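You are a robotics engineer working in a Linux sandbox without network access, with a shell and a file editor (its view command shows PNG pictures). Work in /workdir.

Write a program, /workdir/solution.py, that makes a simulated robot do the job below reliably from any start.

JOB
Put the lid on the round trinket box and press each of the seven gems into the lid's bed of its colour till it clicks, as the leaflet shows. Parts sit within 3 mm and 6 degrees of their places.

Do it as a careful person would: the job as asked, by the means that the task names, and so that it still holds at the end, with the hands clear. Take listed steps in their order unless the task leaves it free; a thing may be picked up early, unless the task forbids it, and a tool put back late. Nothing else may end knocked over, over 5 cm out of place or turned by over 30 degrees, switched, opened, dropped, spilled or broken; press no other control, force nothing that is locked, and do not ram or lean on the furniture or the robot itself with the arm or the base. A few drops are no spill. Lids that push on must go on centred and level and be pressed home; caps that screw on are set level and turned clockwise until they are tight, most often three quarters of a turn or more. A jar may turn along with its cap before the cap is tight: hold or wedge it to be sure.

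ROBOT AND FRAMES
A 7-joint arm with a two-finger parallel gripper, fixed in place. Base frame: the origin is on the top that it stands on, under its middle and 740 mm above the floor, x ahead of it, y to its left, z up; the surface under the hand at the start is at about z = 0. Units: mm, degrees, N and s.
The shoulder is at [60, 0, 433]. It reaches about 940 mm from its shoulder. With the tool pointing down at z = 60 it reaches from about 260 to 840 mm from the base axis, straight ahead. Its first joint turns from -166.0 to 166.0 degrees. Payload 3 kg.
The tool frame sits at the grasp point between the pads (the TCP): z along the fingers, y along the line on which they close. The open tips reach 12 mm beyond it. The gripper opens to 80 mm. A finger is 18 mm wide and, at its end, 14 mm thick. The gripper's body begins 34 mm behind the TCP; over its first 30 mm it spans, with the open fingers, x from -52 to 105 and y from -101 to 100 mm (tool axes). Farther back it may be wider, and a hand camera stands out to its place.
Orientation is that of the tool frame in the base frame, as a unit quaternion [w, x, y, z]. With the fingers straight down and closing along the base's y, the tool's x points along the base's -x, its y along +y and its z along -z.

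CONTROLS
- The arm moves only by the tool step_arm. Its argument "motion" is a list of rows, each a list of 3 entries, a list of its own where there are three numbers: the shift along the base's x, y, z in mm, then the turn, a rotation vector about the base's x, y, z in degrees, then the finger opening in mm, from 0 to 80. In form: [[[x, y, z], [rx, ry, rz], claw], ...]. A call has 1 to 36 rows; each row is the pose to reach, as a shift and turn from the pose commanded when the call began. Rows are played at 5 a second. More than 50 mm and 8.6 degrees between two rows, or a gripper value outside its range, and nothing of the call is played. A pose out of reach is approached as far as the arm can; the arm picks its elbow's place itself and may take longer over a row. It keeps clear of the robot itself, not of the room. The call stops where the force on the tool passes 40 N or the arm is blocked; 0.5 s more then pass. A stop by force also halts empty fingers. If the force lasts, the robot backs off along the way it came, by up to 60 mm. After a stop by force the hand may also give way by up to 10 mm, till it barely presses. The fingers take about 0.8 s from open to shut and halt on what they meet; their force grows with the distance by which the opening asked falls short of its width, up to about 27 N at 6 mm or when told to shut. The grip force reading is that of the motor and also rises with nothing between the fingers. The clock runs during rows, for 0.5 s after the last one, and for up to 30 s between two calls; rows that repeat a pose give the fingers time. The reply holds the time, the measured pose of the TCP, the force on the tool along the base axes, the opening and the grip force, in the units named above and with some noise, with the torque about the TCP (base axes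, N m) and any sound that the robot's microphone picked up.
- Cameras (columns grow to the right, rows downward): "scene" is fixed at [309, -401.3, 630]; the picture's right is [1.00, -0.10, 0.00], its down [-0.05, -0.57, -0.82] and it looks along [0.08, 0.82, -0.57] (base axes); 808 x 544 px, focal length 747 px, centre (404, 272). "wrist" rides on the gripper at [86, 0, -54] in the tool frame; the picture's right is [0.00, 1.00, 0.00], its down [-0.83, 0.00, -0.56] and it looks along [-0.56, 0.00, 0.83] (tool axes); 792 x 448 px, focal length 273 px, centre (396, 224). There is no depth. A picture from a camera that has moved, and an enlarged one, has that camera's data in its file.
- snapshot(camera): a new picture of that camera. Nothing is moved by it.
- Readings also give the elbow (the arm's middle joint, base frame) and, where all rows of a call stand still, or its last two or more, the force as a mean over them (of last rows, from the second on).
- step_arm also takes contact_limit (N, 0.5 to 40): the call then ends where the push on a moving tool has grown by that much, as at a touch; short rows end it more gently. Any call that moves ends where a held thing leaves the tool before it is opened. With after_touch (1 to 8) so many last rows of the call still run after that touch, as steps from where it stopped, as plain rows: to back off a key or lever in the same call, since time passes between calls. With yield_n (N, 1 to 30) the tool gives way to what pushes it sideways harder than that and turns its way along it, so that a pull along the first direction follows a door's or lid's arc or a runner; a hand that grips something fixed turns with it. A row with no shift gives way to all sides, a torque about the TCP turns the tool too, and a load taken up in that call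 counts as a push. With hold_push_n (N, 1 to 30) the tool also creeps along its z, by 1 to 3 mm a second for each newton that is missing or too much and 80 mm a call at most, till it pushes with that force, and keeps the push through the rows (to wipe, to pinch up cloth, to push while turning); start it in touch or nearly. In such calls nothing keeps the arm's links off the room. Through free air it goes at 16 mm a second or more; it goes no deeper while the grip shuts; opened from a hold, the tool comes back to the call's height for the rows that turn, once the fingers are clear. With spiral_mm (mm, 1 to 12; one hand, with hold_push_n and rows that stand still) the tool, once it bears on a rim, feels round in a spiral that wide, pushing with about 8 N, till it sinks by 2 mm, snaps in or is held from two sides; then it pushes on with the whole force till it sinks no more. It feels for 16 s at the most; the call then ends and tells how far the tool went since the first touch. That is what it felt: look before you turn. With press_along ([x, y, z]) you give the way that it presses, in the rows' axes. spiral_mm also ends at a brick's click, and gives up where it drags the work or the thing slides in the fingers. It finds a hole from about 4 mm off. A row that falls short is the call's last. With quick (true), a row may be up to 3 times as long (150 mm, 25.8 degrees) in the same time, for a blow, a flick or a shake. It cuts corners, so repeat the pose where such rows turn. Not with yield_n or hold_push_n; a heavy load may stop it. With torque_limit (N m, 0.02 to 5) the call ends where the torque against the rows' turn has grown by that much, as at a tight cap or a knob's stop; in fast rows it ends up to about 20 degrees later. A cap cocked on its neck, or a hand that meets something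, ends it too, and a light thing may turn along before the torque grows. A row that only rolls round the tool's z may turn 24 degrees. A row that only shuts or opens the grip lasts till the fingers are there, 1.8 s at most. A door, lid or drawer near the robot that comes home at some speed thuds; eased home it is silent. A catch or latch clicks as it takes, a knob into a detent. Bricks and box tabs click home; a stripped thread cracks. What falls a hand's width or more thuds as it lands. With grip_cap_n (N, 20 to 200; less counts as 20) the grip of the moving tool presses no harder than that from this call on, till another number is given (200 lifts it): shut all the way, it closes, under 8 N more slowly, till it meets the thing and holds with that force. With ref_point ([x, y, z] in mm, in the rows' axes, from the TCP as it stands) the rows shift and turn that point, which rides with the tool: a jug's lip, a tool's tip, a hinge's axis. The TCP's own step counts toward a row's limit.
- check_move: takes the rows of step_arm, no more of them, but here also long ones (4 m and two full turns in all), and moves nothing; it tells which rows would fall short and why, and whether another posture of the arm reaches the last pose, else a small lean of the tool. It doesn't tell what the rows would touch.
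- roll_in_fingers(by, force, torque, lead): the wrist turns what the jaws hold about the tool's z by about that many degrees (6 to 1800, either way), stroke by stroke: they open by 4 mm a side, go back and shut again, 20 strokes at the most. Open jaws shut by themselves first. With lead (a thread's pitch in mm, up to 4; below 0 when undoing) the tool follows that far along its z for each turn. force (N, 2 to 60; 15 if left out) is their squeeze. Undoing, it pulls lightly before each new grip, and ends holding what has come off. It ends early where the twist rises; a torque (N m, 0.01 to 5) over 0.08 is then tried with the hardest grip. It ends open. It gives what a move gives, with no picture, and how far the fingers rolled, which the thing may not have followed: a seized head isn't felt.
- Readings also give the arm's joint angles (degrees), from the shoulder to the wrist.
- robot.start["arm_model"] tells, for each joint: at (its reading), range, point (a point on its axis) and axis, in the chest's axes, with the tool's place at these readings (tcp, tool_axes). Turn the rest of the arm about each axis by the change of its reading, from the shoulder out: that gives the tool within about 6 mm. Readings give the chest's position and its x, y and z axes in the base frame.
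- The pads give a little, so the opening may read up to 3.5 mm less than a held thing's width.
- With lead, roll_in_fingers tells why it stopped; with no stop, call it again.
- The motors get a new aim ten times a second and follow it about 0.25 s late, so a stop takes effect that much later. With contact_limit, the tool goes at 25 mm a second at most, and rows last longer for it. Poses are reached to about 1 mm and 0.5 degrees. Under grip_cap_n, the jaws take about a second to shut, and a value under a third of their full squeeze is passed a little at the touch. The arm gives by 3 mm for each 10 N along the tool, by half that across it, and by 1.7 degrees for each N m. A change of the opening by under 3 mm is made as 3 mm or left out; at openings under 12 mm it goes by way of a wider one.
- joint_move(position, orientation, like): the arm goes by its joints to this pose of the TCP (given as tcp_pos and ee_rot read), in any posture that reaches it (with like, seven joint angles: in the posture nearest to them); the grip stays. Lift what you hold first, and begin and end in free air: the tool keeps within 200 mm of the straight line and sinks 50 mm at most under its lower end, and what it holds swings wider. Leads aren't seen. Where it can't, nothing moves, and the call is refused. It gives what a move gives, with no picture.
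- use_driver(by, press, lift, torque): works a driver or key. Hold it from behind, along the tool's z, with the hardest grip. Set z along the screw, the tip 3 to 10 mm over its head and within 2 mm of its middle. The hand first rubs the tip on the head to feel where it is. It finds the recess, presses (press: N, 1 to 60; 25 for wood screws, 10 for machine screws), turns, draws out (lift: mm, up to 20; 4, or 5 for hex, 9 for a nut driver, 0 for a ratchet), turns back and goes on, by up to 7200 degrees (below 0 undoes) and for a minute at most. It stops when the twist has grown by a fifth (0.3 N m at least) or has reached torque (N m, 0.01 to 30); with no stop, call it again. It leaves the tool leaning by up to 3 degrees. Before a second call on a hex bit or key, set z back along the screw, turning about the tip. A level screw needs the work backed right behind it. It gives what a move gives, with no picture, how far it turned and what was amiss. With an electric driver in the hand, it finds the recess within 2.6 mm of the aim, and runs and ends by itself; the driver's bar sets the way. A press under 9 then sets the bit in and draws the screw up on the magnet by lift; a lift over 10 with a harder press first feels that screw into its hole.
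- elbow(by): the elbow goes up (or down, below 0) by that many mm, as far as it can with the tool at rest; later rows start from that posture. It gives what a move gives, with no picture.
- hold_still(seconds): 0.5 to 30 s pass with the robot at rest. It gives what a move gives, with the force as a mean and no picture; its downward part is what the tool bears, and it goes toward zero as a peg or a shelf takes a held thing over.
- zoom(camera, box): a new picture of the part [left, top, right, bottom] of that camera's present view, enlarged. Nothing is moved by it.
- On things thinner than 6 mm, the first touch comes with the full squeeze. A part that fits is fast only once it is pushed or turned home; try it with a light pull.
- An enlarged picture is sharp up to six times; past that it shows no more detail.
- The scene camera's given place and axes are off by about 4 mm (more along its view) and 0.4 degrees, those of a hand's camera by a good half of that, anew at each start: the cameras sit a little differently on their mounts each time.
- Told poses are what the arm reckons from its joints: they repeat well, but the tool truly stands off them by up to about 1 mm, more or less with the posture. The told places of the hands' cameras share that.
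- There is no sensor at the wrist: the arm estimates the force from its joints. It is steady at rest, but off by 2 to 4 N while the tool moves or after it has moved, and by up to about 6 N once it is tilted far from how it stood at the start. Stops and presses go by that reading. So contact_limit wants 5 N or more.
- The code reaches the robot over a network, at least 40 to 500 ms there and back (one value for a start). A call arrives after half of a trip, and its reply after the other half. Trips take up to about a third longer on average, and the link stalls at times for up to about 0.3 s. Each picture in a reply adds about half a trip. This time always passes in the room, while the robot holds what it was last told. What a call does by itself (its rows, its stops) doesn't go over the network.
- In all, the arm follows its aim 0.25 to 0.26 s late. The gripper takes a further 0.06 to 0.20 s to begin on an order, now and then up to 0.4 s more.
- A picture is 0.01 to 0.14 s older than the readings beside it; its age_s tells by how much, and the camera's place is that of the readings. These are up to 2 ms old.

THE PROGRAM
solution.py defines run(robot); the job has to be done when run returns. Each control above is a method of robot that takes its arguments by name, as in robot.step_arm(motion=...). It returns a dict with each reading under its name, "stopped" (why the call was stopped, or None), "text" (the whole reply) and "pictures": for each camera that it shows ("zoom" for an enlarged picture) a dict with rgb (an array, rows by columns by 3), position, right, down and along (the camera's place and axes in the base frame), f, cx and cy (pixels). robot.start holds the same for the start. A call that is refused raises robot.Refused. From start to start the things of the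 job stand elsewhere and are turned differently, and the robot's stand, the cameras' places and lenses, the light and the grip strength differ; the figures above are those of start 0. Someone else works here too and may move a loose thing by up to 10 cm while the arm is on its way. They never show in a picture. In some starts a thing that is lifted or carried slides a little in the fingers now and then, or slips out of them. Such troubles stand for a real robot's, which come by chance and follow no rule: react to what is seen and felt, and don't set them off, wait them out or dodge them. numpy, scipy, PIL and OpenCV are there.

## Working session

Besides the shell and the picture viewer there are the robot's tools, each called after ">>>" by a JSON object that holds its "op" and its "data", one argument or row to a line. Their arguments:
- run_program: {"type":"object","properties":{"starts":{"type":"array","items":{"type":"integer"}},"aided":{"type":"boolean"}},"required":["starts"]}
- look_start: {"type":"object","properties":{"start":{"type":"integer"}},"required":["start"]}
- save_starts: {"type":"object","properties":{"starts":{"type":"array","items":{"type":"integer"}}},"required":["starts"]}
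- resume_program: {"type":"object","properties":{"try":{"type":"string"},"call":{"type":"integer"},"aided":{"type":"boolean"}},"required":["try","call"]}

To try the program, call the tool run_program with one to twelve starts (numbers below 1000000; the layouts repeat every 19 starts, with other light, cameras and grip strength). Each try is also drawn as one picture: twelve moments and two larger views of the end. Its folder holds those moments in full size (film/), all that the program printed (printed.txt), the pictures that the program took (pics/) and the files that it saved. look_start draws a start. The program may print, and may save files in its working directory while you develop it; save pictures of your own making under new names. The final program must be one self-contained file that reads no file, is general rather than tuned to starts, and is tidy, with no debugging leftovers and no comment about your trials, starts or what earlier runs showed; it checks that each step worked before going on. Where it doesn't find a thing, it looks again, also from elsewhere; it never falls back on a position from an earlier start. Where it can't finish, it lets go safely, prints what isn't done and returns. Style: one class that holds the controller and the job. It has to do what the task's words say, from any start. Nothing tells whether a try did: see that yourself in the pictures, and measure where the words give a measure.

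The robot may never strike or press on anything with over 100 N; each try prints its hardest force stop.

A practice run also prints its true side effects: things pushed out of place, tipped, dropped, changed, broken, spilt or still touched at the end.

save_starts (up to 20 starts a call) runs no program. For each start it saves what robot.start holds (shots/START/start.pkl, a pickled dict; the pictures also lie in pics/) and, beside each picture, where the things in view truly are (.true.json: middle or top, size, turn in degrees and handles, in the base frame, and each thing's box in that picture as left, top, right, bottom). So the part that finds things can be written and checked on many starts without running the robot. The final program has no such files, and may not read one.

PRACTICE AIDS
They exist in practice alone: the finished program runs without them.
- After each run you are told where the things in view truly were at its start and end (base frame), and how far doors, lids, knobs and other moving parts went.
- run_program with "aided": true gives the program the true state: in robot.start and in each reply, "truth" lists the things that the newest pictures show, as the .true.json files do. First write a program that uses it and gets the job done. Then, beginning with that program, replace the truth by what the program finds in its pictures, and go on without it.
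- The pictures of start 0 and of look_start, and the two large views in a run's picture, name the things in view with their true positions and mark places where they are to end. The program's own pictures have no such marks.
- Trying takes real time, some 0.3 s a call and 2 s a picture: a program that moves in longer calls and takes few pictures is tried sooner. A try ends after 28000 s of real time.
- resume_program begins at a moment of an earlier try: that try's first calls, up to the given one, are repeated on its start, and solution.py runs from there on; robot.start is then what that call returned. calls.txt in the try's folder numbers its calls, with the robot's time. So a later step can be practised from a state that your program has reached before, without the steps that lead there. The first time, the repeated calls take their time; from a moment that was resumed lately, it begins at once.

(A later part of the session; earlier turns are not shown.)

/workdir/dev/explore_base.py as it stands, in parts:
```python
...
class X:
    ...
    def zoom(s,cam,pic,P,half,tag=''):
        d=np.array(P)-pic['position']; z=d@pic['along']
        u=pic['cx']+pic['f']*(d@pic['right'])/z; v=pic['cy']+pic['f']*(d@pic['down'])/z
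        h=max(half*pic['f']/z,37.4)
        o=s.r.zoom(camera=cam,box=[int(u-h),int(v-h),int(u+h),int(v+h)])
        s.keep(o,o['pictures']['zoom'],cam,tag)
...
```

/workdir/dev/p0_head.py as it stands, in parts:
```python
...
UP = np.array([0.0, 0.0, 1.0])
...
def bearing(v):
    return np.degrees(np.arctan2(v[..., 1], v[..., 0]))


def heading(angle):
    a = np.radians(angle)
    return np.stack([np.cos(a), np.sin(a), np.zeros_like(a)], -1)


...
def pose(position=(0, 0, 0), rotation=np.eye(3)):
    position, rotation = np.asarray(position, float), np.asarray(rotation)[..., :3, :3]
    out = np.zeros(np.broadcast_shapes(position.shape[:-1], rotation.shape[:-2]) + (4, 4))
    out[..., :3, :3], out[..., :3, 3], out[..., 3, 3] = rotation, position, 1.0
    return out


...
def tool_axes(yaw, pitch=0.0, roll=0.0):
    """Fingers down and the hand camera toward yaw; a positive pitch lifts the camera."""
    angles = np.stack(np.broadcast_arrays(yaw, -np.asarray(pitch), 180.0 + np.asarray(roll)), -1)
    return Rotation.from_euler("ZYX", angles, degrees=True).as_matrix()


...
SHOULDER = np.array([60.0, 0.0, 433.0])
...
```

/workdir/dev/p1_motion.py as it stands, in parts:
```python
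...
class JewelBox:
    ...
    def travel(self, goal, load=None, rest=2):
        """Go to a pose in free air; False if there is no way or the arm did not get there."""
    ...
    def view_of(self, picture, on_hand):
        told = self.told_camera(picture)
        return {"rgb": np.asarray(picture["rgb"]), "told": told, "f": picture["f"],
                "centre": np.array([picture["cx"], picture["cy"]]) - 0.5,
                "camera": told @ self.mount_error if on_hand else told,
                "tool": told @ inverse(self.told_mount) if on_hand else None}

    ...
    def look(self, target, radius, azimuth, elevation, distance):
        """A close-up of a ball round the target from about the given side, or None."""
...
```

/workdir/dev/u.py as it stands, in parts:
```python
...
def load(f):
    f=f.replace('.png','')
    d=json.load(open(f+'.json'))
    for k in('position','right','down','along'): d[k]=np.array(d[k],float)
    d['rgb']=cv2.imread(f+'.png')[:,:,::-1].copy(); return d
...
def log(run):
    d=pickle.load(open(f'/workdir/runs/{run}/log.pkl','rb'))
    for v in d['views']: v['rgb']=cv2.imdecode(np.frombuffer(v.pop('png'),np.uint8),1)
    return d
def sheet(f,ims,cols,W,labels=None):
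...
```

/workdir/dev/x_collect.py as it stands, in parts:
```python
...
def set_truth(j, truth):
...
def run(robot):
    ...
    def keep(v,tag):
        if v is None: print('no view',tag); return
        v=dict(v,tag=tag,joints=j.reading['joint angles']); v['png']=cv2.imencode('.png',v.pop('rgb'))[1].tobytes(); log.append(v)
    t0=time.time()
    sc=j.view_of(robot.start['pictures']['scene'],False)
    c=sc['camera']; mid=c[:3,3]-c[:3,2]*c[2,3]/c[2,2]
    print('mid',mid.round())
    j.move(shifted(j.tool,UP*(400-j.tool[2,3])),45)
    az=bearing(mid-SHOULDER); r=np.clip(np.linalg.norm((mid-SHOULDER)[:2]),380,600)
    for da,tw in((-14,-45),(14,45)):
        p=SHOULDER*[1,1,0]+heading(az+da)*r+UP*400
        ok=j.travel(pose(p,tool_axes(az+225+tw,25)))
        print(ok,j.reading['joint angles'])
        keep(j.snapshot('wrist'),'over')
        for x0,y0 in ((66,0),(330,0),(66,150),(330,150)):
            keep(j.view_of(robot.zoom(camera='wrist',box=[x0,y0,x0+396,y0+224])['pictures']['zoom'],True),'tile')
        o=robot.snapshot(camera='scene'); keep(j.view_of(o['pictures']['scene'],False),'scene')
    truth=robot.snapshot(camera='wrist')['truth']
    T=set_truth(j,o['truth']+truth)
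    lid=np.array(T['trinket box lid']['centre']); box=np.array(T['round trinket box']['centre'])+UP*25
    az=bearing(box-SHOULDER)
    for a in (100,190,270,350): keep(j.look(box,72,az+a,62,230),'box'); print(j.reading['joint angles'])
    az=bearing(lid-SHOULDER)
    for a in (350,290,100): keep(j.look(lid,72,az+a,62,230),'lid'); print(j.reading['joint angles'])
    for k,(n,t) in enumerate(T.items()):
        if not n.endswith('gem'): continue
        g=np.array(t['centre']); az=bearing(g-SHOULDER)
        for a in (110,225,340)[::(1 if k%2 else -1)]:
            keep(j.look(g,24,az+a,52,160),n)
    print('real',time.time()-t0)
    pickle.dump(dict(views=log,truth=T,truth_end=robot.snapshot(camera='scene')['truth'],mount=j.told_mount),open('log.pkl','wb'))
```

View /workdir/view/a.png

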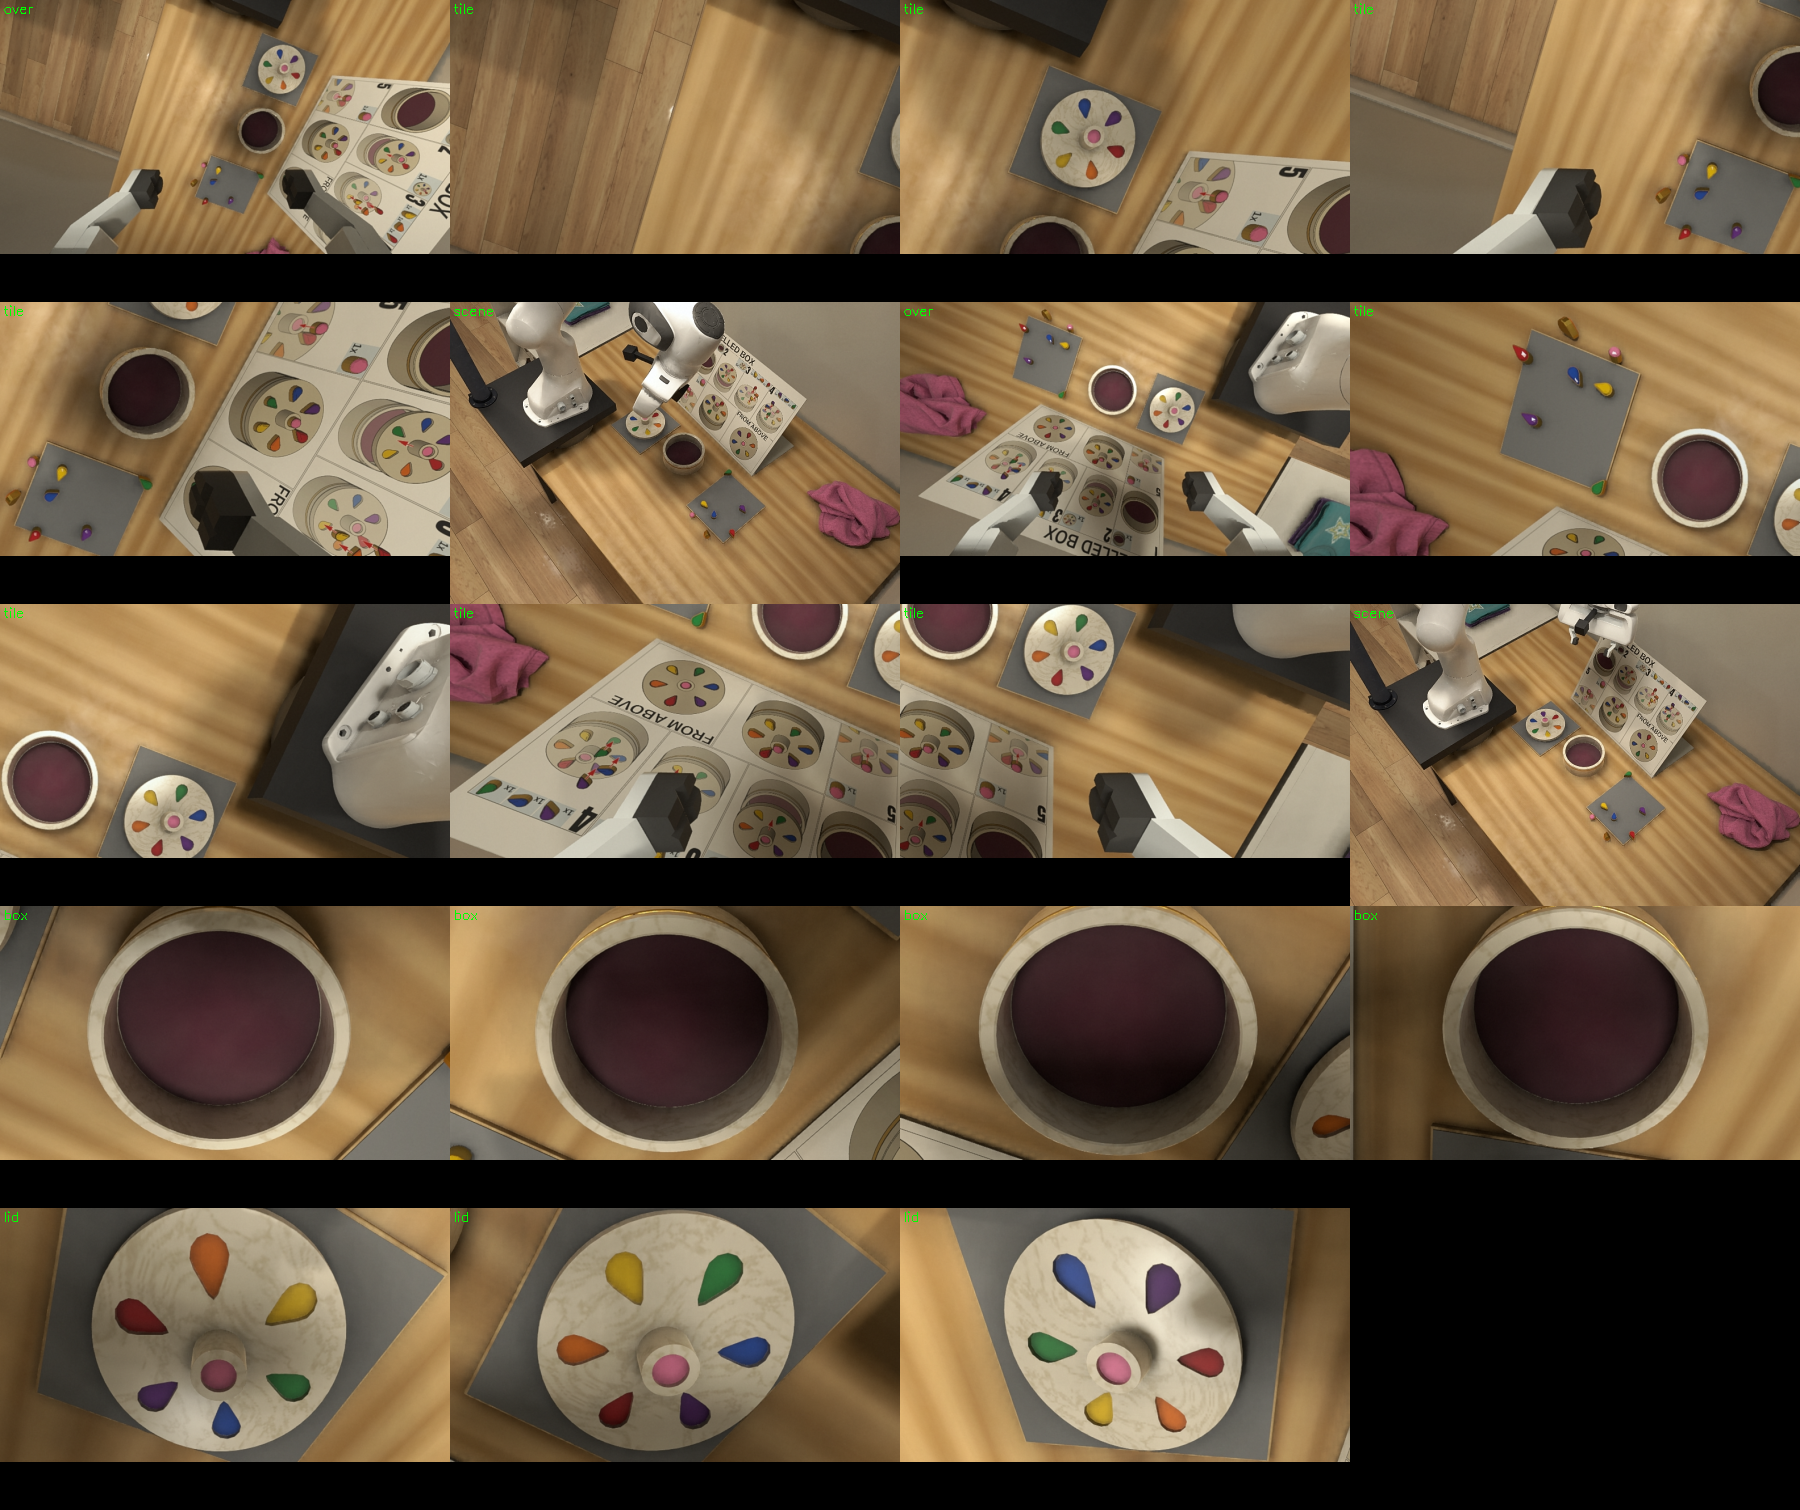

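View /workdir/view/b.png

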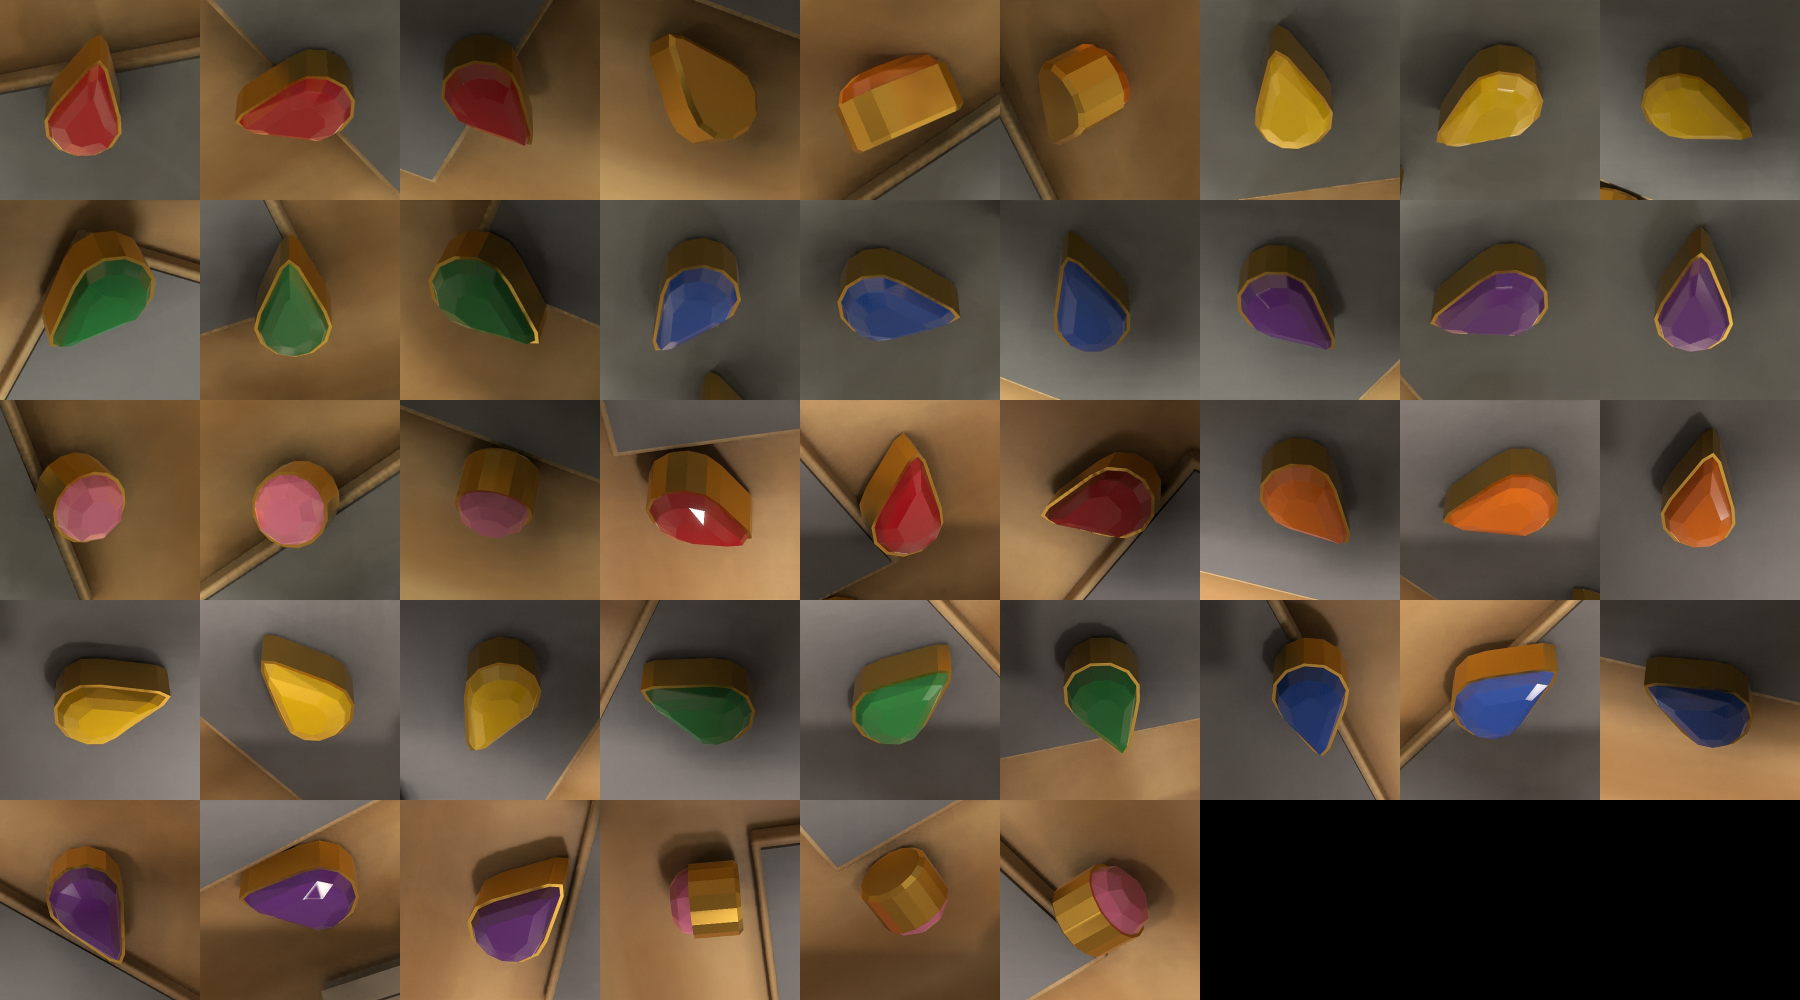

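```bash
cd /workdir; python3 - <<'E'
import re
s=open('dev/x_collect.py').read()
s=s.replace("""    for da,tw in((-14,-45),(14,45)):
        p=SHOULDER*[1,1,0]+heading(az+da)*r+UP*400
        ok=j.travel(pose(p,tool_axes(az+225+tw,25)))""","""    for tw in(45,-135):
        p=SHOULDER*[1,1,0]+heading(az)*r+UP*420+heading(az+225+tw)*20
        ok=j.travel(pose(p,tool_axes(az+225+tw,15)))""")
s=s.replace("""        for x0,y0 in ((66,0),(330,0),(66,150),(330,150)):
            keep(j.view_of(robot.zoom(camera='wrist',box=[x0,y0,x0+396,y0+224])['pictures']['zoom'],True),'tile')
""","")
s=s.replace("""    for k,(n,t) in enumerate(T.items()):""","""    b=j.board[:3,3]; az=bearing(b-SHOULDER)
    for a in (90,270): keep(j.look(b,160,az+a,68,350),'scan')
    for k,(n,t) in enumerate(T.items()):""")
open('dev/x_collect.py','w').write(s)
E
cat dev/p0_head.py dev/p1_motion.py dev/x_collect.py > solution.py
python3 -c "
import sys; sys.path.insert(0,'dev')
from u import *
ims=[]
for r,idx in(('006_start10',(19,22,23,24,28,37,39)),('006_start0',(20,34,37,38)),('006_start13',(22,23,24))):
  V=log(r)['views']
  for i in idx:
    im=V[i]['rgb'][:,172:620]; f=cv2.GaussianBlur(im.astype(np.float32),(0,0),1.2)+4
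    l=np.log(f); a=l[...,1]-l[...,2]; b=l[...,0]-l[...,1]
    cm=lambda x:cv2.applyColorMap(np.clip(x*255,0,255).astype(np.uint8),cv2.COLORMAP_TURBO)[:,:,::-1]
    ims+=[im,cm(a/1.6),cm(b/1.0)]
sheet('view/b.png',ims,9,200)
"
```

```text
(no output)
```

View /workdir/view/b.png

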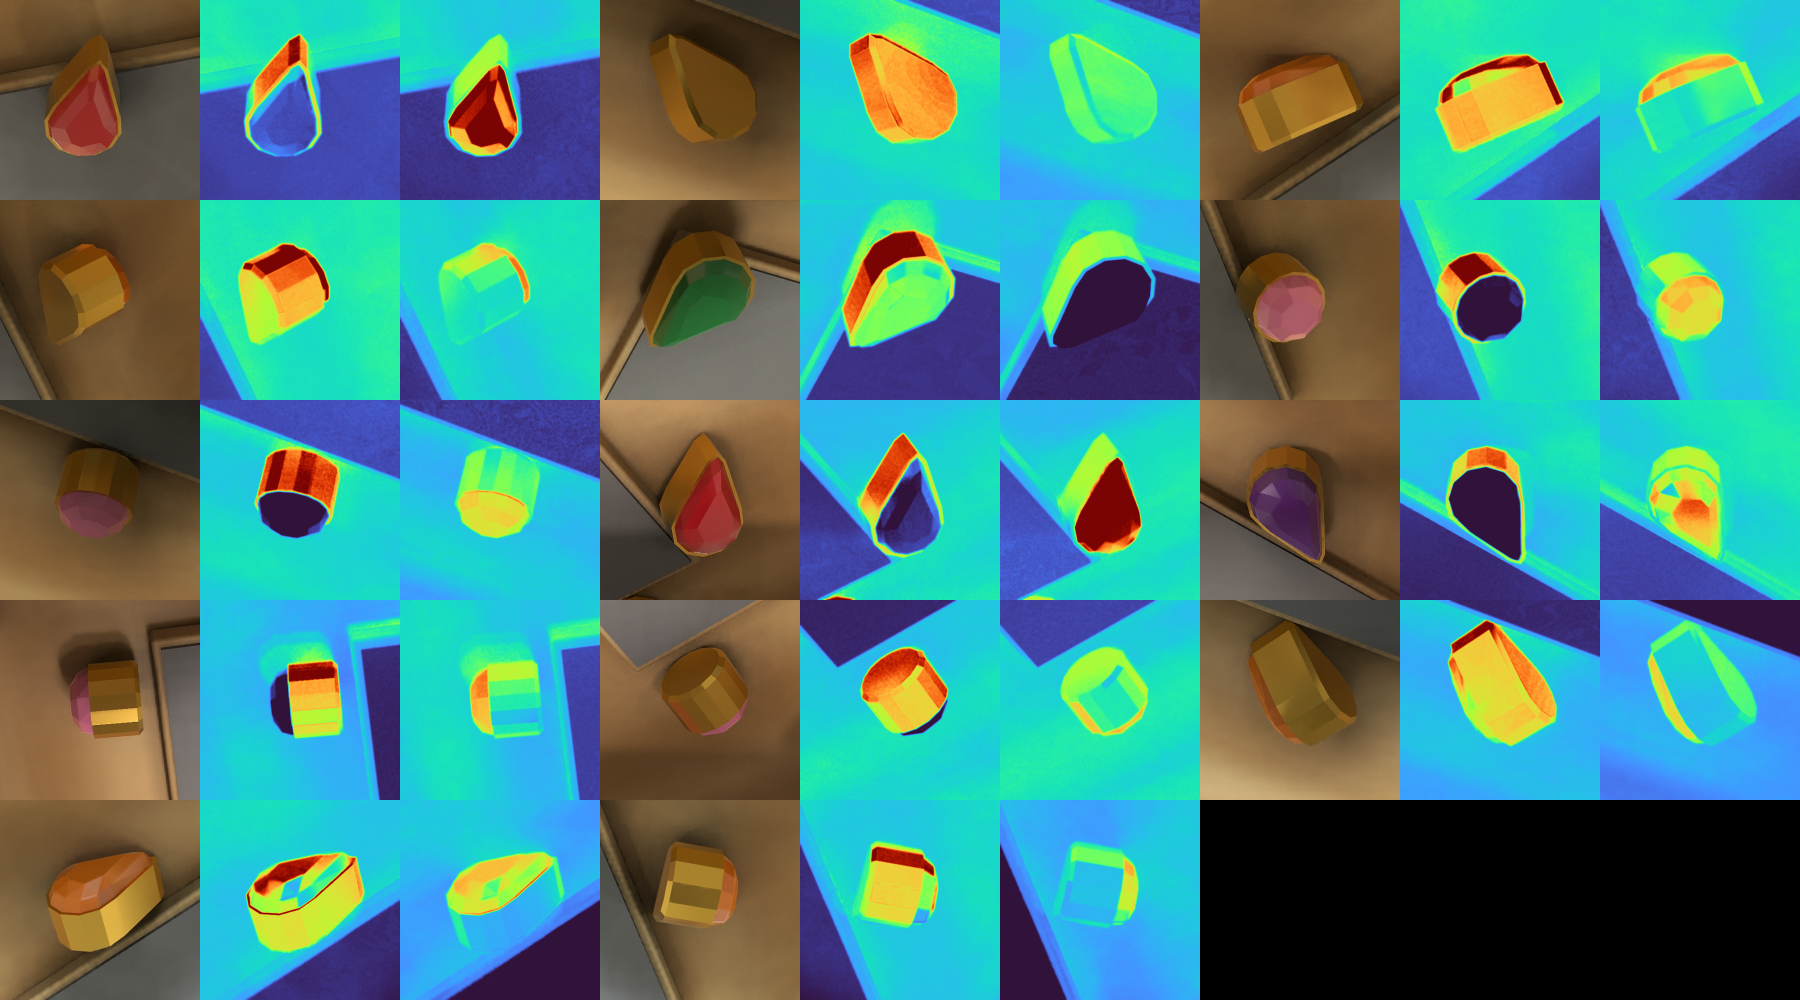

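```bash
cd /workdir; sed -i "s/; print(j.reading\['joint angles'\])//; /print(ok,j.reading/d; /print('mid'/d" dev/x_collect.py; cat dev/p0_head.py dev/p1_motion.py dev/x_collect.py > solution.py
```

```text
(no output)
```

>>> {"op": "run_program", "data": {
  "starts": [20,21,23,24,25,27,28,30,31,34,36,37],
  "aided": true
}}

```text
start 20: the program crashed; ended at 39 s after 24 calls; force stops 0; side effects: none; picture: runs/007_start20/film.png
truly, at the start (base frame, mm): round trinket box middle [190.0, -455.0, 25.0], turned -90.0 degrees; trinket box lid middle [208.0, -245.0, 26.0], turned -72.0 degrees; red teardrop gem middle [135.0, -716.0, 14.0], turned -109.0 degrees; orange teardrop gem middle [201.0, -594.0, 14.0], turned -30.0 degrees; yellow teardrop gem middle [239.0, -687.0, 14.0], turned 158.0 degrees; green teardrop gem middle [200.0, -642.0, 14.0], turned -42.0 degrees; blue teardrop gem middle [310.0, -589.0, 8.0], turned -50.0 degrees; purple teardrop gem middle [136.0, -605.0, 14.0], turned 10.0 degrees; round pink gem middle [255.0, -741.0, 9.0], turned 170.0 degrees; jewelled box leaflet middle [436.0, -442.0, 133.0], turned -91.0 degrees; lid board middle [208.0, -245.0, 3.0], turned -72.0 degrees
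truly, at the end (base frame, mm): round trinket box middle [190.0, -455.0, 25.0], turned -90.0 degrees; trinket box lid middle [208.0, -245.0, 26.0], turned -72.0 degrees; red teardrop gem middle [135.0, -716.0, 14.0], turned -109.0 degrees; orange teardrop gem middle [201.0, -594.0, 14.0], turned -30.0 degrees; yellow teardrop gem middle [239.0, -687.0, 14.0], turned 158.0 degrees; green teardrop gem middle [200.0, -642.0, 14.0], turned -42.0 degrees; blue teardrop gem middle [310.0, -589.0, 8.0], turned -50.0 degrees; purple teardrop gem middle [136.0, -605.0, 14.0], turned 10.0 degrees; round pink gem middle [255.0, -741.0, 9.0], turned 170.0 degrees; lid board middle [208.0, -245.0, 3.0], turned -72.0 degrees; jewelled box leaflet middle [436.0, -442.0, 133.0], turned -91.0 degrees; gem board middle [200.0, -645.0, 3.0], turned -90.0 degrees
Traceback (most recent call last):
  File "solution.py", line 355, in run
    b=j.board[:3,3]; az=bearing(b-SHOULDER)
      ~~~~~~~^^^^^^
TypeError: 'NoneType' object is not subscriptable

start 21: the program ran to its end; ended at 130 s after 70 calls; force stops 0; side effects: none; picture: runs/007_start21/film.png
truly, at the start (base frame, mm): round trinket box middle [190.0, -405.0, 25.0], turned -90.0 degrees; trinket box lid middle [192.0, -208.0, 26.0], turned -96.0 degrees; red teardrop gem middle [255.0, -595.0, 14.0], turned -90.0 degrees; orange teardrop gem middle [201.0, -544.0, 14.0], turned -30.0 degrees; yellow teardrop gem middle [184.0, -648.0, 14.0], turned 105.0 degrees; green teardrop gem middle [116.0, -551.0, 14.0], turned -156.0 degrees; blue teardrop gem middle [284.0, -508.0, 11.0], turned -163.0 degrees; purple teardrop gem middle [243.0, -662.0, 14.0], turned -17.0 degrees; round pink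 gem middle [118.0, -634.0, 14.0], turned 41.0 degrees; jewelled box leaflet middle [482.0, -394.0, 133.0], turned -85.0 degrees; lid board middle [192.0, -208.0, 3.0], turned -96.0 degrees
truly, at the end (base frame, mm): round trinket box middle [190.0, -405.0, 25.0], turned -90.0 degrees; trinket box lid middle [192.0, -208.0, 26.0], turned -96.0 degrees; red teardrop gem middle [255.0, -595.0, 14.0], turned -90.0 degrees; orange teardrop gem middle [201.0, -544.0, 14.0], turned -30.0 degrees; yellow teardrop gem middle [184.0, -648.0, 14.0], turned 105.0 degrees; green teardrop gem middle [116.0, -551.0, 14.0], turned -156.0 degrees; blue teardrop gem middle [284.0, -508.0, 11.0], turned -163.0 degrees; purple teardrop gem middle [243.0, -662.0, 14.0], turned -17.0 degrees; round pink gem middle [118.0, -634.0, 14.0], turned 41.0 degrees; gem board middle [200.0, -595.0, 3.0], turned -90.0 degrees; pink t-shirt middle [463.0, -861.0, 26.0], its own corners (two of the hem, then the upper outer ends) [[480.0, -868.0, 1.0], [446.0, -810.0, 1.0], [424.0, -774.0, 5.0], [529.0, -934.0, 1.0]], the middle of its top edge [462.0, -746.0, 1.0], 24% lying open; jewelled box leaflet middle [482.0, -394.0, 133.0], turned -85.0 degrees; lid board middle [192.0, -208.0, 3.0], turned -96.0 degrees
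real 67.43860507011414

start 23: the program ran to its end; ended at 119 s after 72 calls; force stops 0; side effects: none; picture: runs/007_start23/film.png
truly, at the start (base frame, mm): round trinket box middle [178.0, -487.0, 25.0], turned -96.0 degrees; trinket box lid middle [144.0, -290.0, 26.0], turned -77.0 degrees; red teardrop gem middle [248.0, -632.0, 8.0], turned -157.0 degrees; orange teardrop gem middle [99.0, -782.0, 11.0], turned -111.0 degrees; yellow teardrop gem middle [105.0, -719.0, 14.0], turned 88.0 degrees; green teardrop gem middle [206.0, -645.0, 14.0], turned 90.0 degrees; blue teardrop gem middle [165.0, -760.0, 14.0], turned -116.0 degrees; purple teardrop gem middle [148.0, -601.0, 8.0], turned -155.0 degrees; round pink gem middle [94.0, -649.0, 14.0], turned 110.0 degrees; jewelled box leaflet middle [432.0, -524.0, 133.0], turned -79.0 degrees; lid board middle [144.0, -290.0, 3.0], turned -77.0 degrees
truly, at the end (base frame, mm): round trinket box middle [178.0, -487.0, 25.0], turned -96.0 degrees; trinket box lid middle [144.0, -290.0, 26.0], turned -77.0 degrees; red teardrop gem middle [248.0, -632.0, 8.0], turned -157.0 degrees; orange teardrop gem middle [99.0, -782.0, 11.0], turned -111.0 degrees; yellow teardrop gem middle [105.0, -719.0, 14.0], turned 88.0 degrees; green teardrop gem middle [206.0, -645.0, 14.0], turned 90.0 degrees; blue teardrop gem middle [165.0, -760.0, 14.0], turned -116.0 degrees; purple teardrop gem middle [148.0, -601.0, 8.0], turned -155.0 degrees; round pink gem middle [94.0, -649.0, 14.0], turned 110.0 degrees; gem board middle [150.0, -695.0, 3.0], turned -90.0 degrees; jewelled box leaflet middle [432.0, -524.0, 133.0], turned -79.0 degrees; lid board middle [144.0, -290.0, 3.0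], turned -77.0 degrees; pink t-shirt middle [413.0, -961.0, 26.0], its own corners (two of the hem, then the upper outer ends) [[430.0, -968.0, 1.0], [396.0, -910.0, 1.0], [374.0, -874.0, 5.0], [479.0, -1034.0, 1.0]], the middle of its top edge [412.0, -846.0, 1.0], 24% lying open
real 65.75172758102417

start 24: the program crashed; ended at 39 s after 23 calls; force stops 0; side effects: none; picture: runs/007_start24/film.png
truly, at the start (base frame, mm): round trinket box middle [240.0, -405.0, 25.0], turned -90.0 degrees; trinket box lid middle [250.0, -151.0, 26.0], turned -101.0 degrees; red teardrop gem middle [300.0, -558.0, 14.0], turned -81.0 degrees; orange teardrop gem middle [322.0, -646.0, 14.0], turned 63.0 degrees; yellow teardrop gem middle [244.0, -685.0, 9.0], turned 19.0 degrees; green teardrop gem middle [206.0, -644.0, 14.0], turned 111.0 degrees; blue teardrop gem middle [164.0, -655.0, 14.0], turned -163.0 degrees; purple teardrop gem middle [339.0, -596.0, 14.0], turned -16.0 degrees; round pink gem middle [185.0, -574.0, 14.0], turned -147.0 degrees; jewelled box leaflet middle [507.0, -415.0, 133.0], turned -92.0 degrees; lid board middle [250.0, -151.0, 3.0], turned -101.0 degrees; gem board middle [250.0, -595.0, 3.0], turned -90.0 degrees
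truly, at the end (base frame, mm): round trinket box middle [240.0, -405.0, 25.0], turned -90.0 degrees; trinket box lid middle [250.0, -151.0, 26.0], turned -101.0 degrees; red teardrop gem middle [300.0, -558.0, 14.0], turned -81.0 degrees; orange teardrop gem middle [322.0, -646.0, 14.0], turned 63.0 degrees; yellow teardrop gem middle [244.0, -685.0, 9.0], turned 19.0 degrees; green teardrop gem middle [206.0, -644.0, 14.0], turned 111.0 degrees; blue teardrop gem middle [164.0, -655.0, 14.0], turned -163.0 degrees; purple teardrop gem middle [339.0, -596.0, 14.0], turned -16.0 degrees; round pink gem middle [185.0, -574.0, 14.0], turned -147.0 degrees; lid board middle [250.0, -151.0, 3.0], turned -101.0 degrees; jewelled box leaflet middle [507.0, -415.0, 133.0], turned -92.0 degrees
Traceback (most recent call last):
  File "solution.py", line 355, in run
    b=j.board[:3,3]; az=bearing(b-SHOULDER)
      ~~~~~~~^^^^^^
TypeError: 'NoneType' object is not subscriptable

start 25: the program crashed; ended at 41 s after 23 calls; force stops 0; side effects: none; picture: runs/007_start25/film.png
truly, at the start (base frame, mm): round trinket box middle [505.0, 90.0, 25.0], turned 0.0 degrees; trinket box lid middle [303.0, 105.0, 26.0], turned -9.0 degrees; red teardrop gem middle [741.0, 9.0, 14.0], turned 51.0 degrees; orange teardrop gem middle [644.0, 100.0, 14.0], turned 60.0 degrees; yellow teardrop gem middle [767.0, 96.0, 14.0], turned -75.0 degrees; green teardrop gem middle [656.0, 196.0, 12.0], turned 158.0 degrees; blue teardrop gem middle [760.0, 143.0, 14.0], turned -50.0 degrees; purple teardrop gem middle [753.0, 211.0, 6.0], turned -11.0 degrees; round pink gem middle [606.0, 166.0, 10.0], turned -112.0 degrees; jewelled box leaflet middle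 [461.0, 347.0, 133.0], turned -2.0 degrees; lid board middle [303.0, 105.0, 3.0], turned -9.0 degrees
truly, at the end (base frame, mm): round trinket box middle [505.0, 90.0, 25.0], turned 0.0 degrees; trinket box lid middle [303.0, 105.0, 26.0], turned -9.0 degrees; red teardrop gem middle [741.0, 9.0, 14.0], turned 51.0 degrees; orange teardrop gem middle [644.0, 100.0, 14.0], turned 60.0 degrees; yellow teardrop gem middle [767.0, 96.0, 14.0], turned -75.0 degrees; green teardrop gem middle [656.0, 196.0, 12.0], turned 158.0 degrees; blue teardrop gem middle [760.0, 143.0, 14.0], turned -50.0 degrees; purple teardrop gem middle [753.0, 211.0, 6.0], turned -11.0 degrees; round pink gem middle [606.0, 166.0, 10.0], turned -112.0 degrees; lid board middle [303.0, 105.0, 3.0], turned -9.0 degrees; jewelled box leaflet middle [461.0, 347.0, 133.0], turned -2.0 degrees; gem board middle [695.0, 100.0, 3.0], turned 0.0 degrees
Traceback (most recent call last):
  File "solution.py", line 355, in run
    b=j.board[:3,3]; az=bearing(b-SHOULDER)
      ~~~~~~~^^^^^^
TypeError: 'NoneType' object is not subscriptable

start 27: the program crashed; ended at 33 s after 23 calls; force stops 0; side effects: none; picture: runs/007_start27/film.png
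truly, at the start (base frame, mm): round trinket box middle [360.0, -263.0, 25.0], turned -43.0 degrees; trinket box lid middle [202.0, -133.0, 26.0], turned -49.0 degrees; red teardrop gem middle [544.0, -376.0, 14.0], turned 0.0 degrees; orange teardrop gem middle [463.0, -413.0, 14.0], turned -37.0 degrees; yellow teardrop gem middle [485.0, -507.0, 14.0], turned 49.0 degrees; green teardrop gem middle [607.0, -396.0, 11.0], turned -24.0 degrees; blue teardrop gem middle [500.0, -403.0, 14.0], turned -45.0 degrees; purple teardrop gem middle [538.0, -438.0, 14.0], turned 165.0 degrees; round pink gem middle [426.0, -445.0, 14.0], turned -115.0 degrees; jewelled box leaflet middle [572.0, -133.0, 133.0], turned -52.0 degrees; lid board middle [202.0, -133.0, 3.0], turned -49.0 degrees
truly, at the end (base frame, mm): round trinket box middle [360.0, -263.0, 25.0], turned -43.0 degrees; trinket box lid middle [202.0, -133.0, 26.0], turned -49.0 degrees; red teardrop gem middle [544.0, -376.0, 14.0], turned 0.0 degrees; orange teardrop gem middle [463.0, -413.0, 14.0], turned -37.0 degrees; yellow teardrop gem middle [485.0, -507.0, 14.0], turned 49.0 degrees; green teardrop gem middle [607.0, -396.0, 11.0], turned -24.0 degrees; blue teardrop gem middle [500.0, -403.0, 14.0], turned -45.0 degrees; purple teardrop gem middle [538.0, -438.0, 14.0], turned 165.0 degrees; round pink gem middle [426.0, -445.0, 14.0], turned -115.0 degrees; lid board middle [202.0, -133.0, 3.0], turned -49.0 degrees; jewelled box leaflet middle [572.0, -133.0, 133.0], turned -52.0 degrees; gem board middle [491.0, -421.0, 3.0], turned -45.0 degrees
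Traceback (most recent call last):
  File "solution.py", line 355, in run
    b=j.board[:3,3]; az=bearing(b-SHOULDER)
      ~~~~~~~^^^^^^
TypeError: 'NoneType' object is not subscriptable

start 28: the program crashed; ended at 38 s after 23 calls; force stops 0; side effects: none; picture: runs/007_start28/film.png
truly, at the start (base frame, mm): round trinket box middle [90.0, -405.0, 25.0], turned -90.0 degrees; trinket box lid middle [97.0, -215.0, 26.0], turned -92.0 degrees; red teardrop gem middle [-1.0, -600.0, 11.0], turned -92.0 degrees; orange teardrop gem middle [164.0, -670.0, 14.0], turned 139.0 degrees; yellow teardrop gem middle [150.0, -589.0, 14.0], turned -45.0 degrees; green teardrop gem middle [142.0, -531.0, 14.0], turned 8.0 degrees; blue teardrop gem middle [3.0, -563.0, 11.0], turned 19.0 degrees; purple teardrop gem middle [23.0, -699.0, 6.0], turned -133.0 degrees; round pink gem middle [78.0, -603.0, 14.0], turned 37.0 degrees
truly, at the end (base frame, mm): round trinket box middle [90.0, -405.0, 25.0], turned -90.0 degrees; trinket box lid middle [97.0, -215.0, 26.0], turned -92.0 degrees; red teardrop gem middle [-1.0, -600.0, 11.0], turned -92.0 degrees; orange teardrop gem middle [164.0, -670.0, 14.0], turned 139.0 degrees; yellow teardrop gem middle [150.0, -589.0, 14.0], turned -45.0 degrees; green teardrop gem middle [142.0, -531.0, 14.0], turned 8.0 degrees; blue teardrop gem middle [3.0, -563.0, 11.0], turned 19.0 degrees; purple teardrop gem middle [23.0, -699.0, 6.0], turned -133.0 degrees; round pink gem middle [78.0, -603.0, 14.0], turned 37.0 degrees; lid board middle [97.0, -215.0, 3.0], turned -92.0 degrees; jewelled box leaflet middle [359.0, -396.0, 133.0], turned -89.0 degrees; gem board middle [100.0, -595.0, 3.0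], turned -90.0 degrees
Traceback (most recent call last):
  File "solution.py", line 355, in run
    b=j.board[:3,3]; az=bearing(b-SHOULDER)
      ~~~~~~~^^^^^^
TypeError: 'NoneType' object is not subscriptable

start 30: the program crashed; ended at 43 s after 24 calls; force stops 0; side effects: none; picture: runs/007_start30/film.png
truly, at the start (base frame, mm): round trinket box middle [293.0, 421.0, 25.0], turned 45.0 degrees; trinket box lid middle [142.0, 284.0, 26.0], turned 34.0 degrees; red teardrop gem middle [482.0, 623.0, 12.0], turned -52.0 degrees; orange teardrop gem middle [413.0, 695.0, 8.0], turned 25.0 degrees; yellow teardrop gem middle [408.0, 510.0, 14.0], turned -142.0 degrees; green teardrop gem middle [415.0, 572.0, 14.0], turned 39.0 degrees; blue teardrop gem middle [291.0, 568.0, 8.0], turned 60.0 degrees; purple teardrop gem middle [545.0, 539.0, 8.0], turned 23.0 degrees; round pink gem middle [438.0, 492.0, 14.0], turned -15.0 degrees; lid board middle [142.0, 284.0, 3.0], turned 34.0 degrees; jewelled box leaflet middle [89.0, 601.0, 133.0], turned 51.0 degrees; gem board middle [421.0, 562.0, 3.0], turned 45.0 degrees
truly, at the end (base frame, mm): round trinket box middle [293.0, 421.0, 25.0], turned 45.0 degrees; trinket box lid middle [142.0, 284.0, 26.0], turned 34.0 degrees; red teardrop gem middle [482.0, 623.0, 12.0], turned -52.0 degrees; orange teardrop gem middle [413.0, 695.0, 8.0], turned 25.0 degrees; yellow teardrop gem middle [408.0, 510.0, 14.0], turned -142.0 degrees; green teardrop gem middle [415.0, 572.0, 14.0], turned 39.0 degrees; blue teardrop gem middle [291.0, 568.0, 8.0], turned 60.0 degrees; purple teardrop gem middle [545.0, 539.0, 8.0], turned 23.0 degrees; round pink gem middle [438.0, 492.0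, 14.0], turned -15.0 degrees; lid board middle [142.0, 284.0, 3.0], turned 34.0 degrees; jewelled box leaflet middle [89.0, 601.0, 133.0], turned 51.0 degrees; gem board middle [421.0, 562.0, 3.0], turned 45.0 degrees
Traceback (most recent call last):
  File "solution.py", line 355, in run
    b=j.board[:3,3]; az=bearing(b-SHOULDER)
      ~~~~~~~^^^^^^
TypeError: 'NoneType' object is not subscriptable

start 31: the program crashed; ended at 39 s after 23 calls; force stops 0; side effects: none; picture: runs/007_start31/film.png
truly, at the start (base frame, mm): round trinket box middle [448.0, 182.0, 25.0], turned 3.0 degrees; red teardrop gem middle [691.0, 61.0, 14.0], turned -20.0 degrees; orange teardrop gem middle [603.0, 103.0, 14.0], turned -177.0 degrees; yellow teardrop gem middle [632.0, 236.0, 14.0], turned -14.0 degrees; green teardrop gem middle [644.0, 188.0, 14.0], turned -12.0 degrees; blue teardrop gem middle [622.0, 51.0, 8.0], turned 114.0 degrees; purple teardrop gem middle [586.0, 166.0, 14.0], turned -158.0 degrees; round pink gem middle [733.0, 110.0, 11.0], turned 85.0 degrees; gem board middle [645.0, 150.0, 3.0], turned 0.0 degrees; lid board middle [223.0, 141.0, 3.0], turned 18.0 degrees; jewelled box leaflet middle [450.0, 407.0, 133.0], turned -4.0 degrees
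truly, at the end (base frame, mm): round trinket box middle [448.0, 182.0, 25.0], turned 3.0 degrees; trinket box lid middle [223.0, 141.0, 26.0], turned 18.0 degrees; red teardrop gem middle [691.0, 61.0, 14.0], turned -20.0 degrees; orange teardrop gem middle [603.0, 103.0, 14.0], turned -177.0 degrees; yellow teardrop gem middle [632.0, 236.0, 14.0], turned -14.0 degrees; green teardrop gem middle [644.0, 188.0, 14.0], turned -12.0 degrees; blue teardrop gem middle [622.0, 51.0, 8.0], turned 114.0 degrees; purple teardrop gem middle [586.0, 166.0, 14.0], turned -158.0 degrees; round pink gem middle [733.0, 110.0, 11.0], turned 85.0 degrees; lid board middle [223.0, 141.0, 3.0], turned 18.0 degrees; jewelled box leaflet middle [450.0, 407.0, 133.0], turned -4.0 degrees; gem board middle [645.0, 150.0, 3.0], turned 0.0 degrees
Traceback (most recent call last):
  File "solution.py", line 355, in run
    b=j.board[:3,3]; az=bearing(b-SHOULDER)
      ~~~~~~~^^^^^^
TypeError: 'NoneType' object is not subscriptable

start 34: the program crashed; ended at 40 s after 24 calls; force stops 0; side effects: none; picture: runs/007_start34/film.png
truly, at the start (base frame, mm): round trinket box middle [90.0, -505.0, 25.0], turned -90.0 degrees; trinket box lid middle [103.0, -285.0, 26.0], turned -109.0 degrees; red teardrop gem middle [41.0, -665.0, 14.0], turned -32.0 degrees; orange teardrop gem middle [57.0, -743.0, 14.0], turned 106.0 degrees; yellow teardrop gem middle [105.0, -713.0, 14.0], turned -102.0 degrees; green teardrop gem middle [197.0, -673.0, 12.0], turned -92.0 degrees; blue teardrop gem middle [187.0, -781.0, 11.0], turned 18.0 degrees; purple teardrop gem middle [186.0, -730.0, 14.0], turned 55.0 degrees; round pink gem middle [86.0, -670.0, 14.0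], turned 5.0 degrees; jewelled box leaflet middle [340.0, -523.0, 133.0], turned -87.0 degrees; gem board middle [100.0, -695.0, 3.0], turned -90.0 degrees; lid board middle [103.0, -285.0, 3.0], turned -109.0 degrees
truly, at the end (base frame, mm): round trinket box middle [90.0, -505.0, 25.0], turned -90.0 degrees; trinket box lid middle [103.0, -285.0, 26.0], turned -109.0 degrees; red teardrop gem middle [41.0, -665.0, 14.0], turned -32.0 degrees; orange teardrop gem middle [57.0, -743.0, 14.0], turned 106.0 degrees; yellow teardrop gem middle [105.0, -713.0, 14.0], turned -102.0 degrees; green teardrop gem middle [197.0, -673.0, 12.0], turned -92.0 degrees; blue teardrop gem middle [187.0, -781.0, 11.0], turned 18.0 degrees; purple teardrop gem middle [186.0, -730.0, 14.0], turned 55.0 degrees; round pink gem middle [86.0, -670.0, 14.0], turned 5.0 degrees; lid board middle [103.0, -285.0, 3.0], turned -109.0 degrees; jewelled box leaflet middle [340.0, -523.0, 133.0], turned -87.0 degrees; gem board middle [100.0, -695.0, 3.0], turned -90.0 degrees
Traceback (most recent call last):
  File "solution.py", line 355, in run
    b=j.board[:3,3]; az=bearing(b-SHOULDER)
      ~~~~~~~^^^^^^
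TypeError: 'NoneType' object is not subscriptable

start 36: the program crashed; ended at 37 s after 23 calls; force stops 0; side effects: none; picture: runs/007_start36/film.png
truly, at the start (base frame, mm): round trinket box middle [126.0, -437.0, 25.0], turned -80.0 degrees; trinket box lid middle [106.0, -226.0, 26.0], turned -80.0 degrees; red teardrop gem middle [3.0, -623.0, 8.0], turned 164.0 degrees; orange teardrop gem middle [205.0, -575.0, 8.0], turned 109.0 degrees; yellow teardrop gem middle [49.0, -601.0, 14.0], turned 27.0 degrees; green teardrop gem middle [169.0, -645.0, 14.0], turned -60.0 degrees; blue teardrop gem middle [144.0, -718.0, 14.0], turned 162.0 degrees; purple teardrop gem middle [59.0, -694.0, 14.0], turned 152.0 degrees; round pink gem middle [104.0, -649.0, 14.0], turned 167.0 degrees; jewelled box leaflet middle [347.0, -442.0, 133.0], turned -93.0 degrees; lid board middle [106.0, -226.0, 3.0], turned -80.0 degrees
truly, at the end (base frame, mm): round trinket box middle [126.0, -437.0, 25.0], turned -80.0 degrees; trinket box lid middle [106.0, -226.0, 26.0], turned -80.0 degrees; red teardrop gem middle [3.0, -623.0, 8.0], turned 164.0 degrees; orange teardrop gem middle [205.0, -575.0, 8.0], turned 109.0 degrees; yellow teardrop gem middle [49.0, -601.0, 14.0], turned 27.0 degrees; green teardrop gem middle [169.0, -645.0, 14.0], turned -60.0 degrees; blue teardrop gem middle [144.0, -718.0, 14.0], turned 162.0 degrees; purple teardrop gem middle [59.0, -694.0, 14.0], turned 152.0 degrees; round pink gem middle [104.0, -649.0, 14.0], turned 167.0 degrees; lid board middle [106.0, -226.0, 3.0], turned -80.0 degrees; jewelled box leaflet middle [347.0, -442.0, 133.0], turned -93.0 degrees; gem board middle [100.0, -645.0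, 3.0], turned -90.0 degrees
Traceback (most recent call last):
  File "solution.py", line 355, in run
    b=j.board[:3,3]; az=bearing(b-SHOULDER)
      ~~~~~~~^^^^^^
TypeError: 'NoneType' object is not subscriptable

start 37: the program crashed; ended at 50 s after 25 calls; force stops 0; side effects: none; picture: runs/007_start37/film.png
truly, at the start (base frame, mm): round trinket box middle [223.0, 491.0, 25.0], turned 45.0 degrees; trinket box lid middle [46.0, 336.0, 26.0], turned 47.0 degrees; red teardrop gem middle [234.0, 611.0, 7.0], turned -18.0 degrees; orange teardrop gem middle [332.0, 583.0, 14.0], turned 128.0 degrees; yellow teardrop gem middle [419.0, 660.0, 14.0], turned -148.0 degrees; green teardrop gem middle [422.0, 601.0, 14.0], turned -141.0 degrees; blue teardrop gem middle [290.0, 612.0, 14.0], turned 179.0 degrees; purple teardrop gem middle [277.0, 716.0, 8.0], turned -150.0 degrees; round pink gem middle [383.0, 679.0, 14.0], turned 131.0 degrees; lid board middle [46.0, 336.0, 3.0], turned 47.0 degrees; jewelled box leaflet middle [61.0, 714.0, 133.0], turned 38.0 degrees
truly, at the end (base frame, mm): round trinket box middle [223.0, 491.0, 25.0], turned 45.0 degrees; trinket box lid middle [46.0, 336.0, 26.0], turned 47.0 degrees; red teardrop gem middle [234.0, 611.0, 7.0], turned -18.0 degrees; orange teardrop gem middle [332.0, 583.0, 14.0], turned 128.0 degrees; yellow teardrop gem middle [419.0, 660.0, 14.0], turned -148.0 degrees; green teardrop gem middle [422.0, 601.0, 14.0], turned -141.0 degrees; blue teardrop gem middle [290.0, 612.0, 14.0], turned 179.0 degrees; purple teardrop gem middle [277.0, 716.0, 8.0], turned -150.0 degrees; round pink gem middle [383.0, 679.0, 14.0], turned 131.0 degrees; lid board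 middle [46.0, 336.0, 3.0], turned 47.0 degrees; jewelled box leaflet middle [61.0, 714.0, 133.0], turned 38.0 degrees
Traceback (most recent call last):
  File "solution.py", line 355, in run
    b=j.board[:3,3]; az=bearing(b-SHOULDER)
      ~~~~~~~^^^^^^
TypeError: 'NoneType' object is not subscriptable
```

```bash
cd /workdir; cat > dev/layouts.py <<'E'
import json,glob,os,pickle
def layouts():
    L={}
    for f in glob.glob('/workdir/shots/*/pics/*.true.json'):
        s=int(f.split('/')[3])%19
        for t in json.load(open(f))['things']:
            t.pop('box',None); L.setdefault(s,{})[t['name']]=t
    gb={2:(200,-595,-90),3:(200,-645,-90),5:(250,-595,-90),7:(100,-695,-90),8:(491,-421,-45),12:(645,150,0),18:(350,633,45)}
    lf={3:(459,-418,-91),5:(507,-415,-92),12:(450,407,-4),13:(466,-384,-97),18:(61,714,38),7:(350,-500,-90),16:(450,-400,-90)}
    for s,(x,y,a) in gb.items(): L[s].setdefault('gem board',dict(name='gem board',centre=[x,y,3],yaw=a))
    for s,(x,y,a) in lf.items(): L[s].setdefault('jewelled box leaflet',dict(name='jewelled box leaflet',centre=[x,y,133],yaw=a))
    return L
if __name__=='__main__':
    L=layouts(); print('LAYOUTS=',repr({k:[{a:t[a] for a in('name','centre','yaw','tilt') if a in t} for t in v.values() if 'yaw' in t] for k,v in L.items()}))
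E
python3 dev/layouts.py > dev/x_layouts.py
python3 - <<'E'
s=open('dev/x_collect.py').read()
s=s.replace("T=set_truth(j,o['truth']+truth)","""b=[t for t in robot.start['truth'] if t['name']=='round trinket box'][0]['centre']; y=[t for t in robot.start['truth'] if t['name'].startswith('yellow')][0]['centre']
    lay=min(LAYOUTS.values(),key=lambda l:sum(np.linalg.norm(np.array(t['centre'])-q) for t in l for n,q in(('round trinket box',b),('yellow teardrop gem',y)) if t['name']==n))
    T=set_truth(j,lay+o['truth']+truth)""")
open('dev/x_collect.py','w').write(s)
E
cat dev/p0_head.py dev/p1_motion.py dev/x_layouts.py dev/x_collect.py > solution.py; python3 -c "
exec(open('dev/x_layouts.py').read()); print({k:len(v) for k,v in LAYOUTS.items()})"; rm -rf runs/007_start{20,24,25,27,28,30,31,34,36,37}
```

```text
{3: 12, 5: 11, 17: 12, 8: 12, 9: 12, 2: 12, 11: 12, 13: 12, 6: 12, 14: 12, 0: 12, 7: 12, 1: 12, 10: 12, 18: 11, 15: 12, 12: 11, 16: 12, 4: 12}
```

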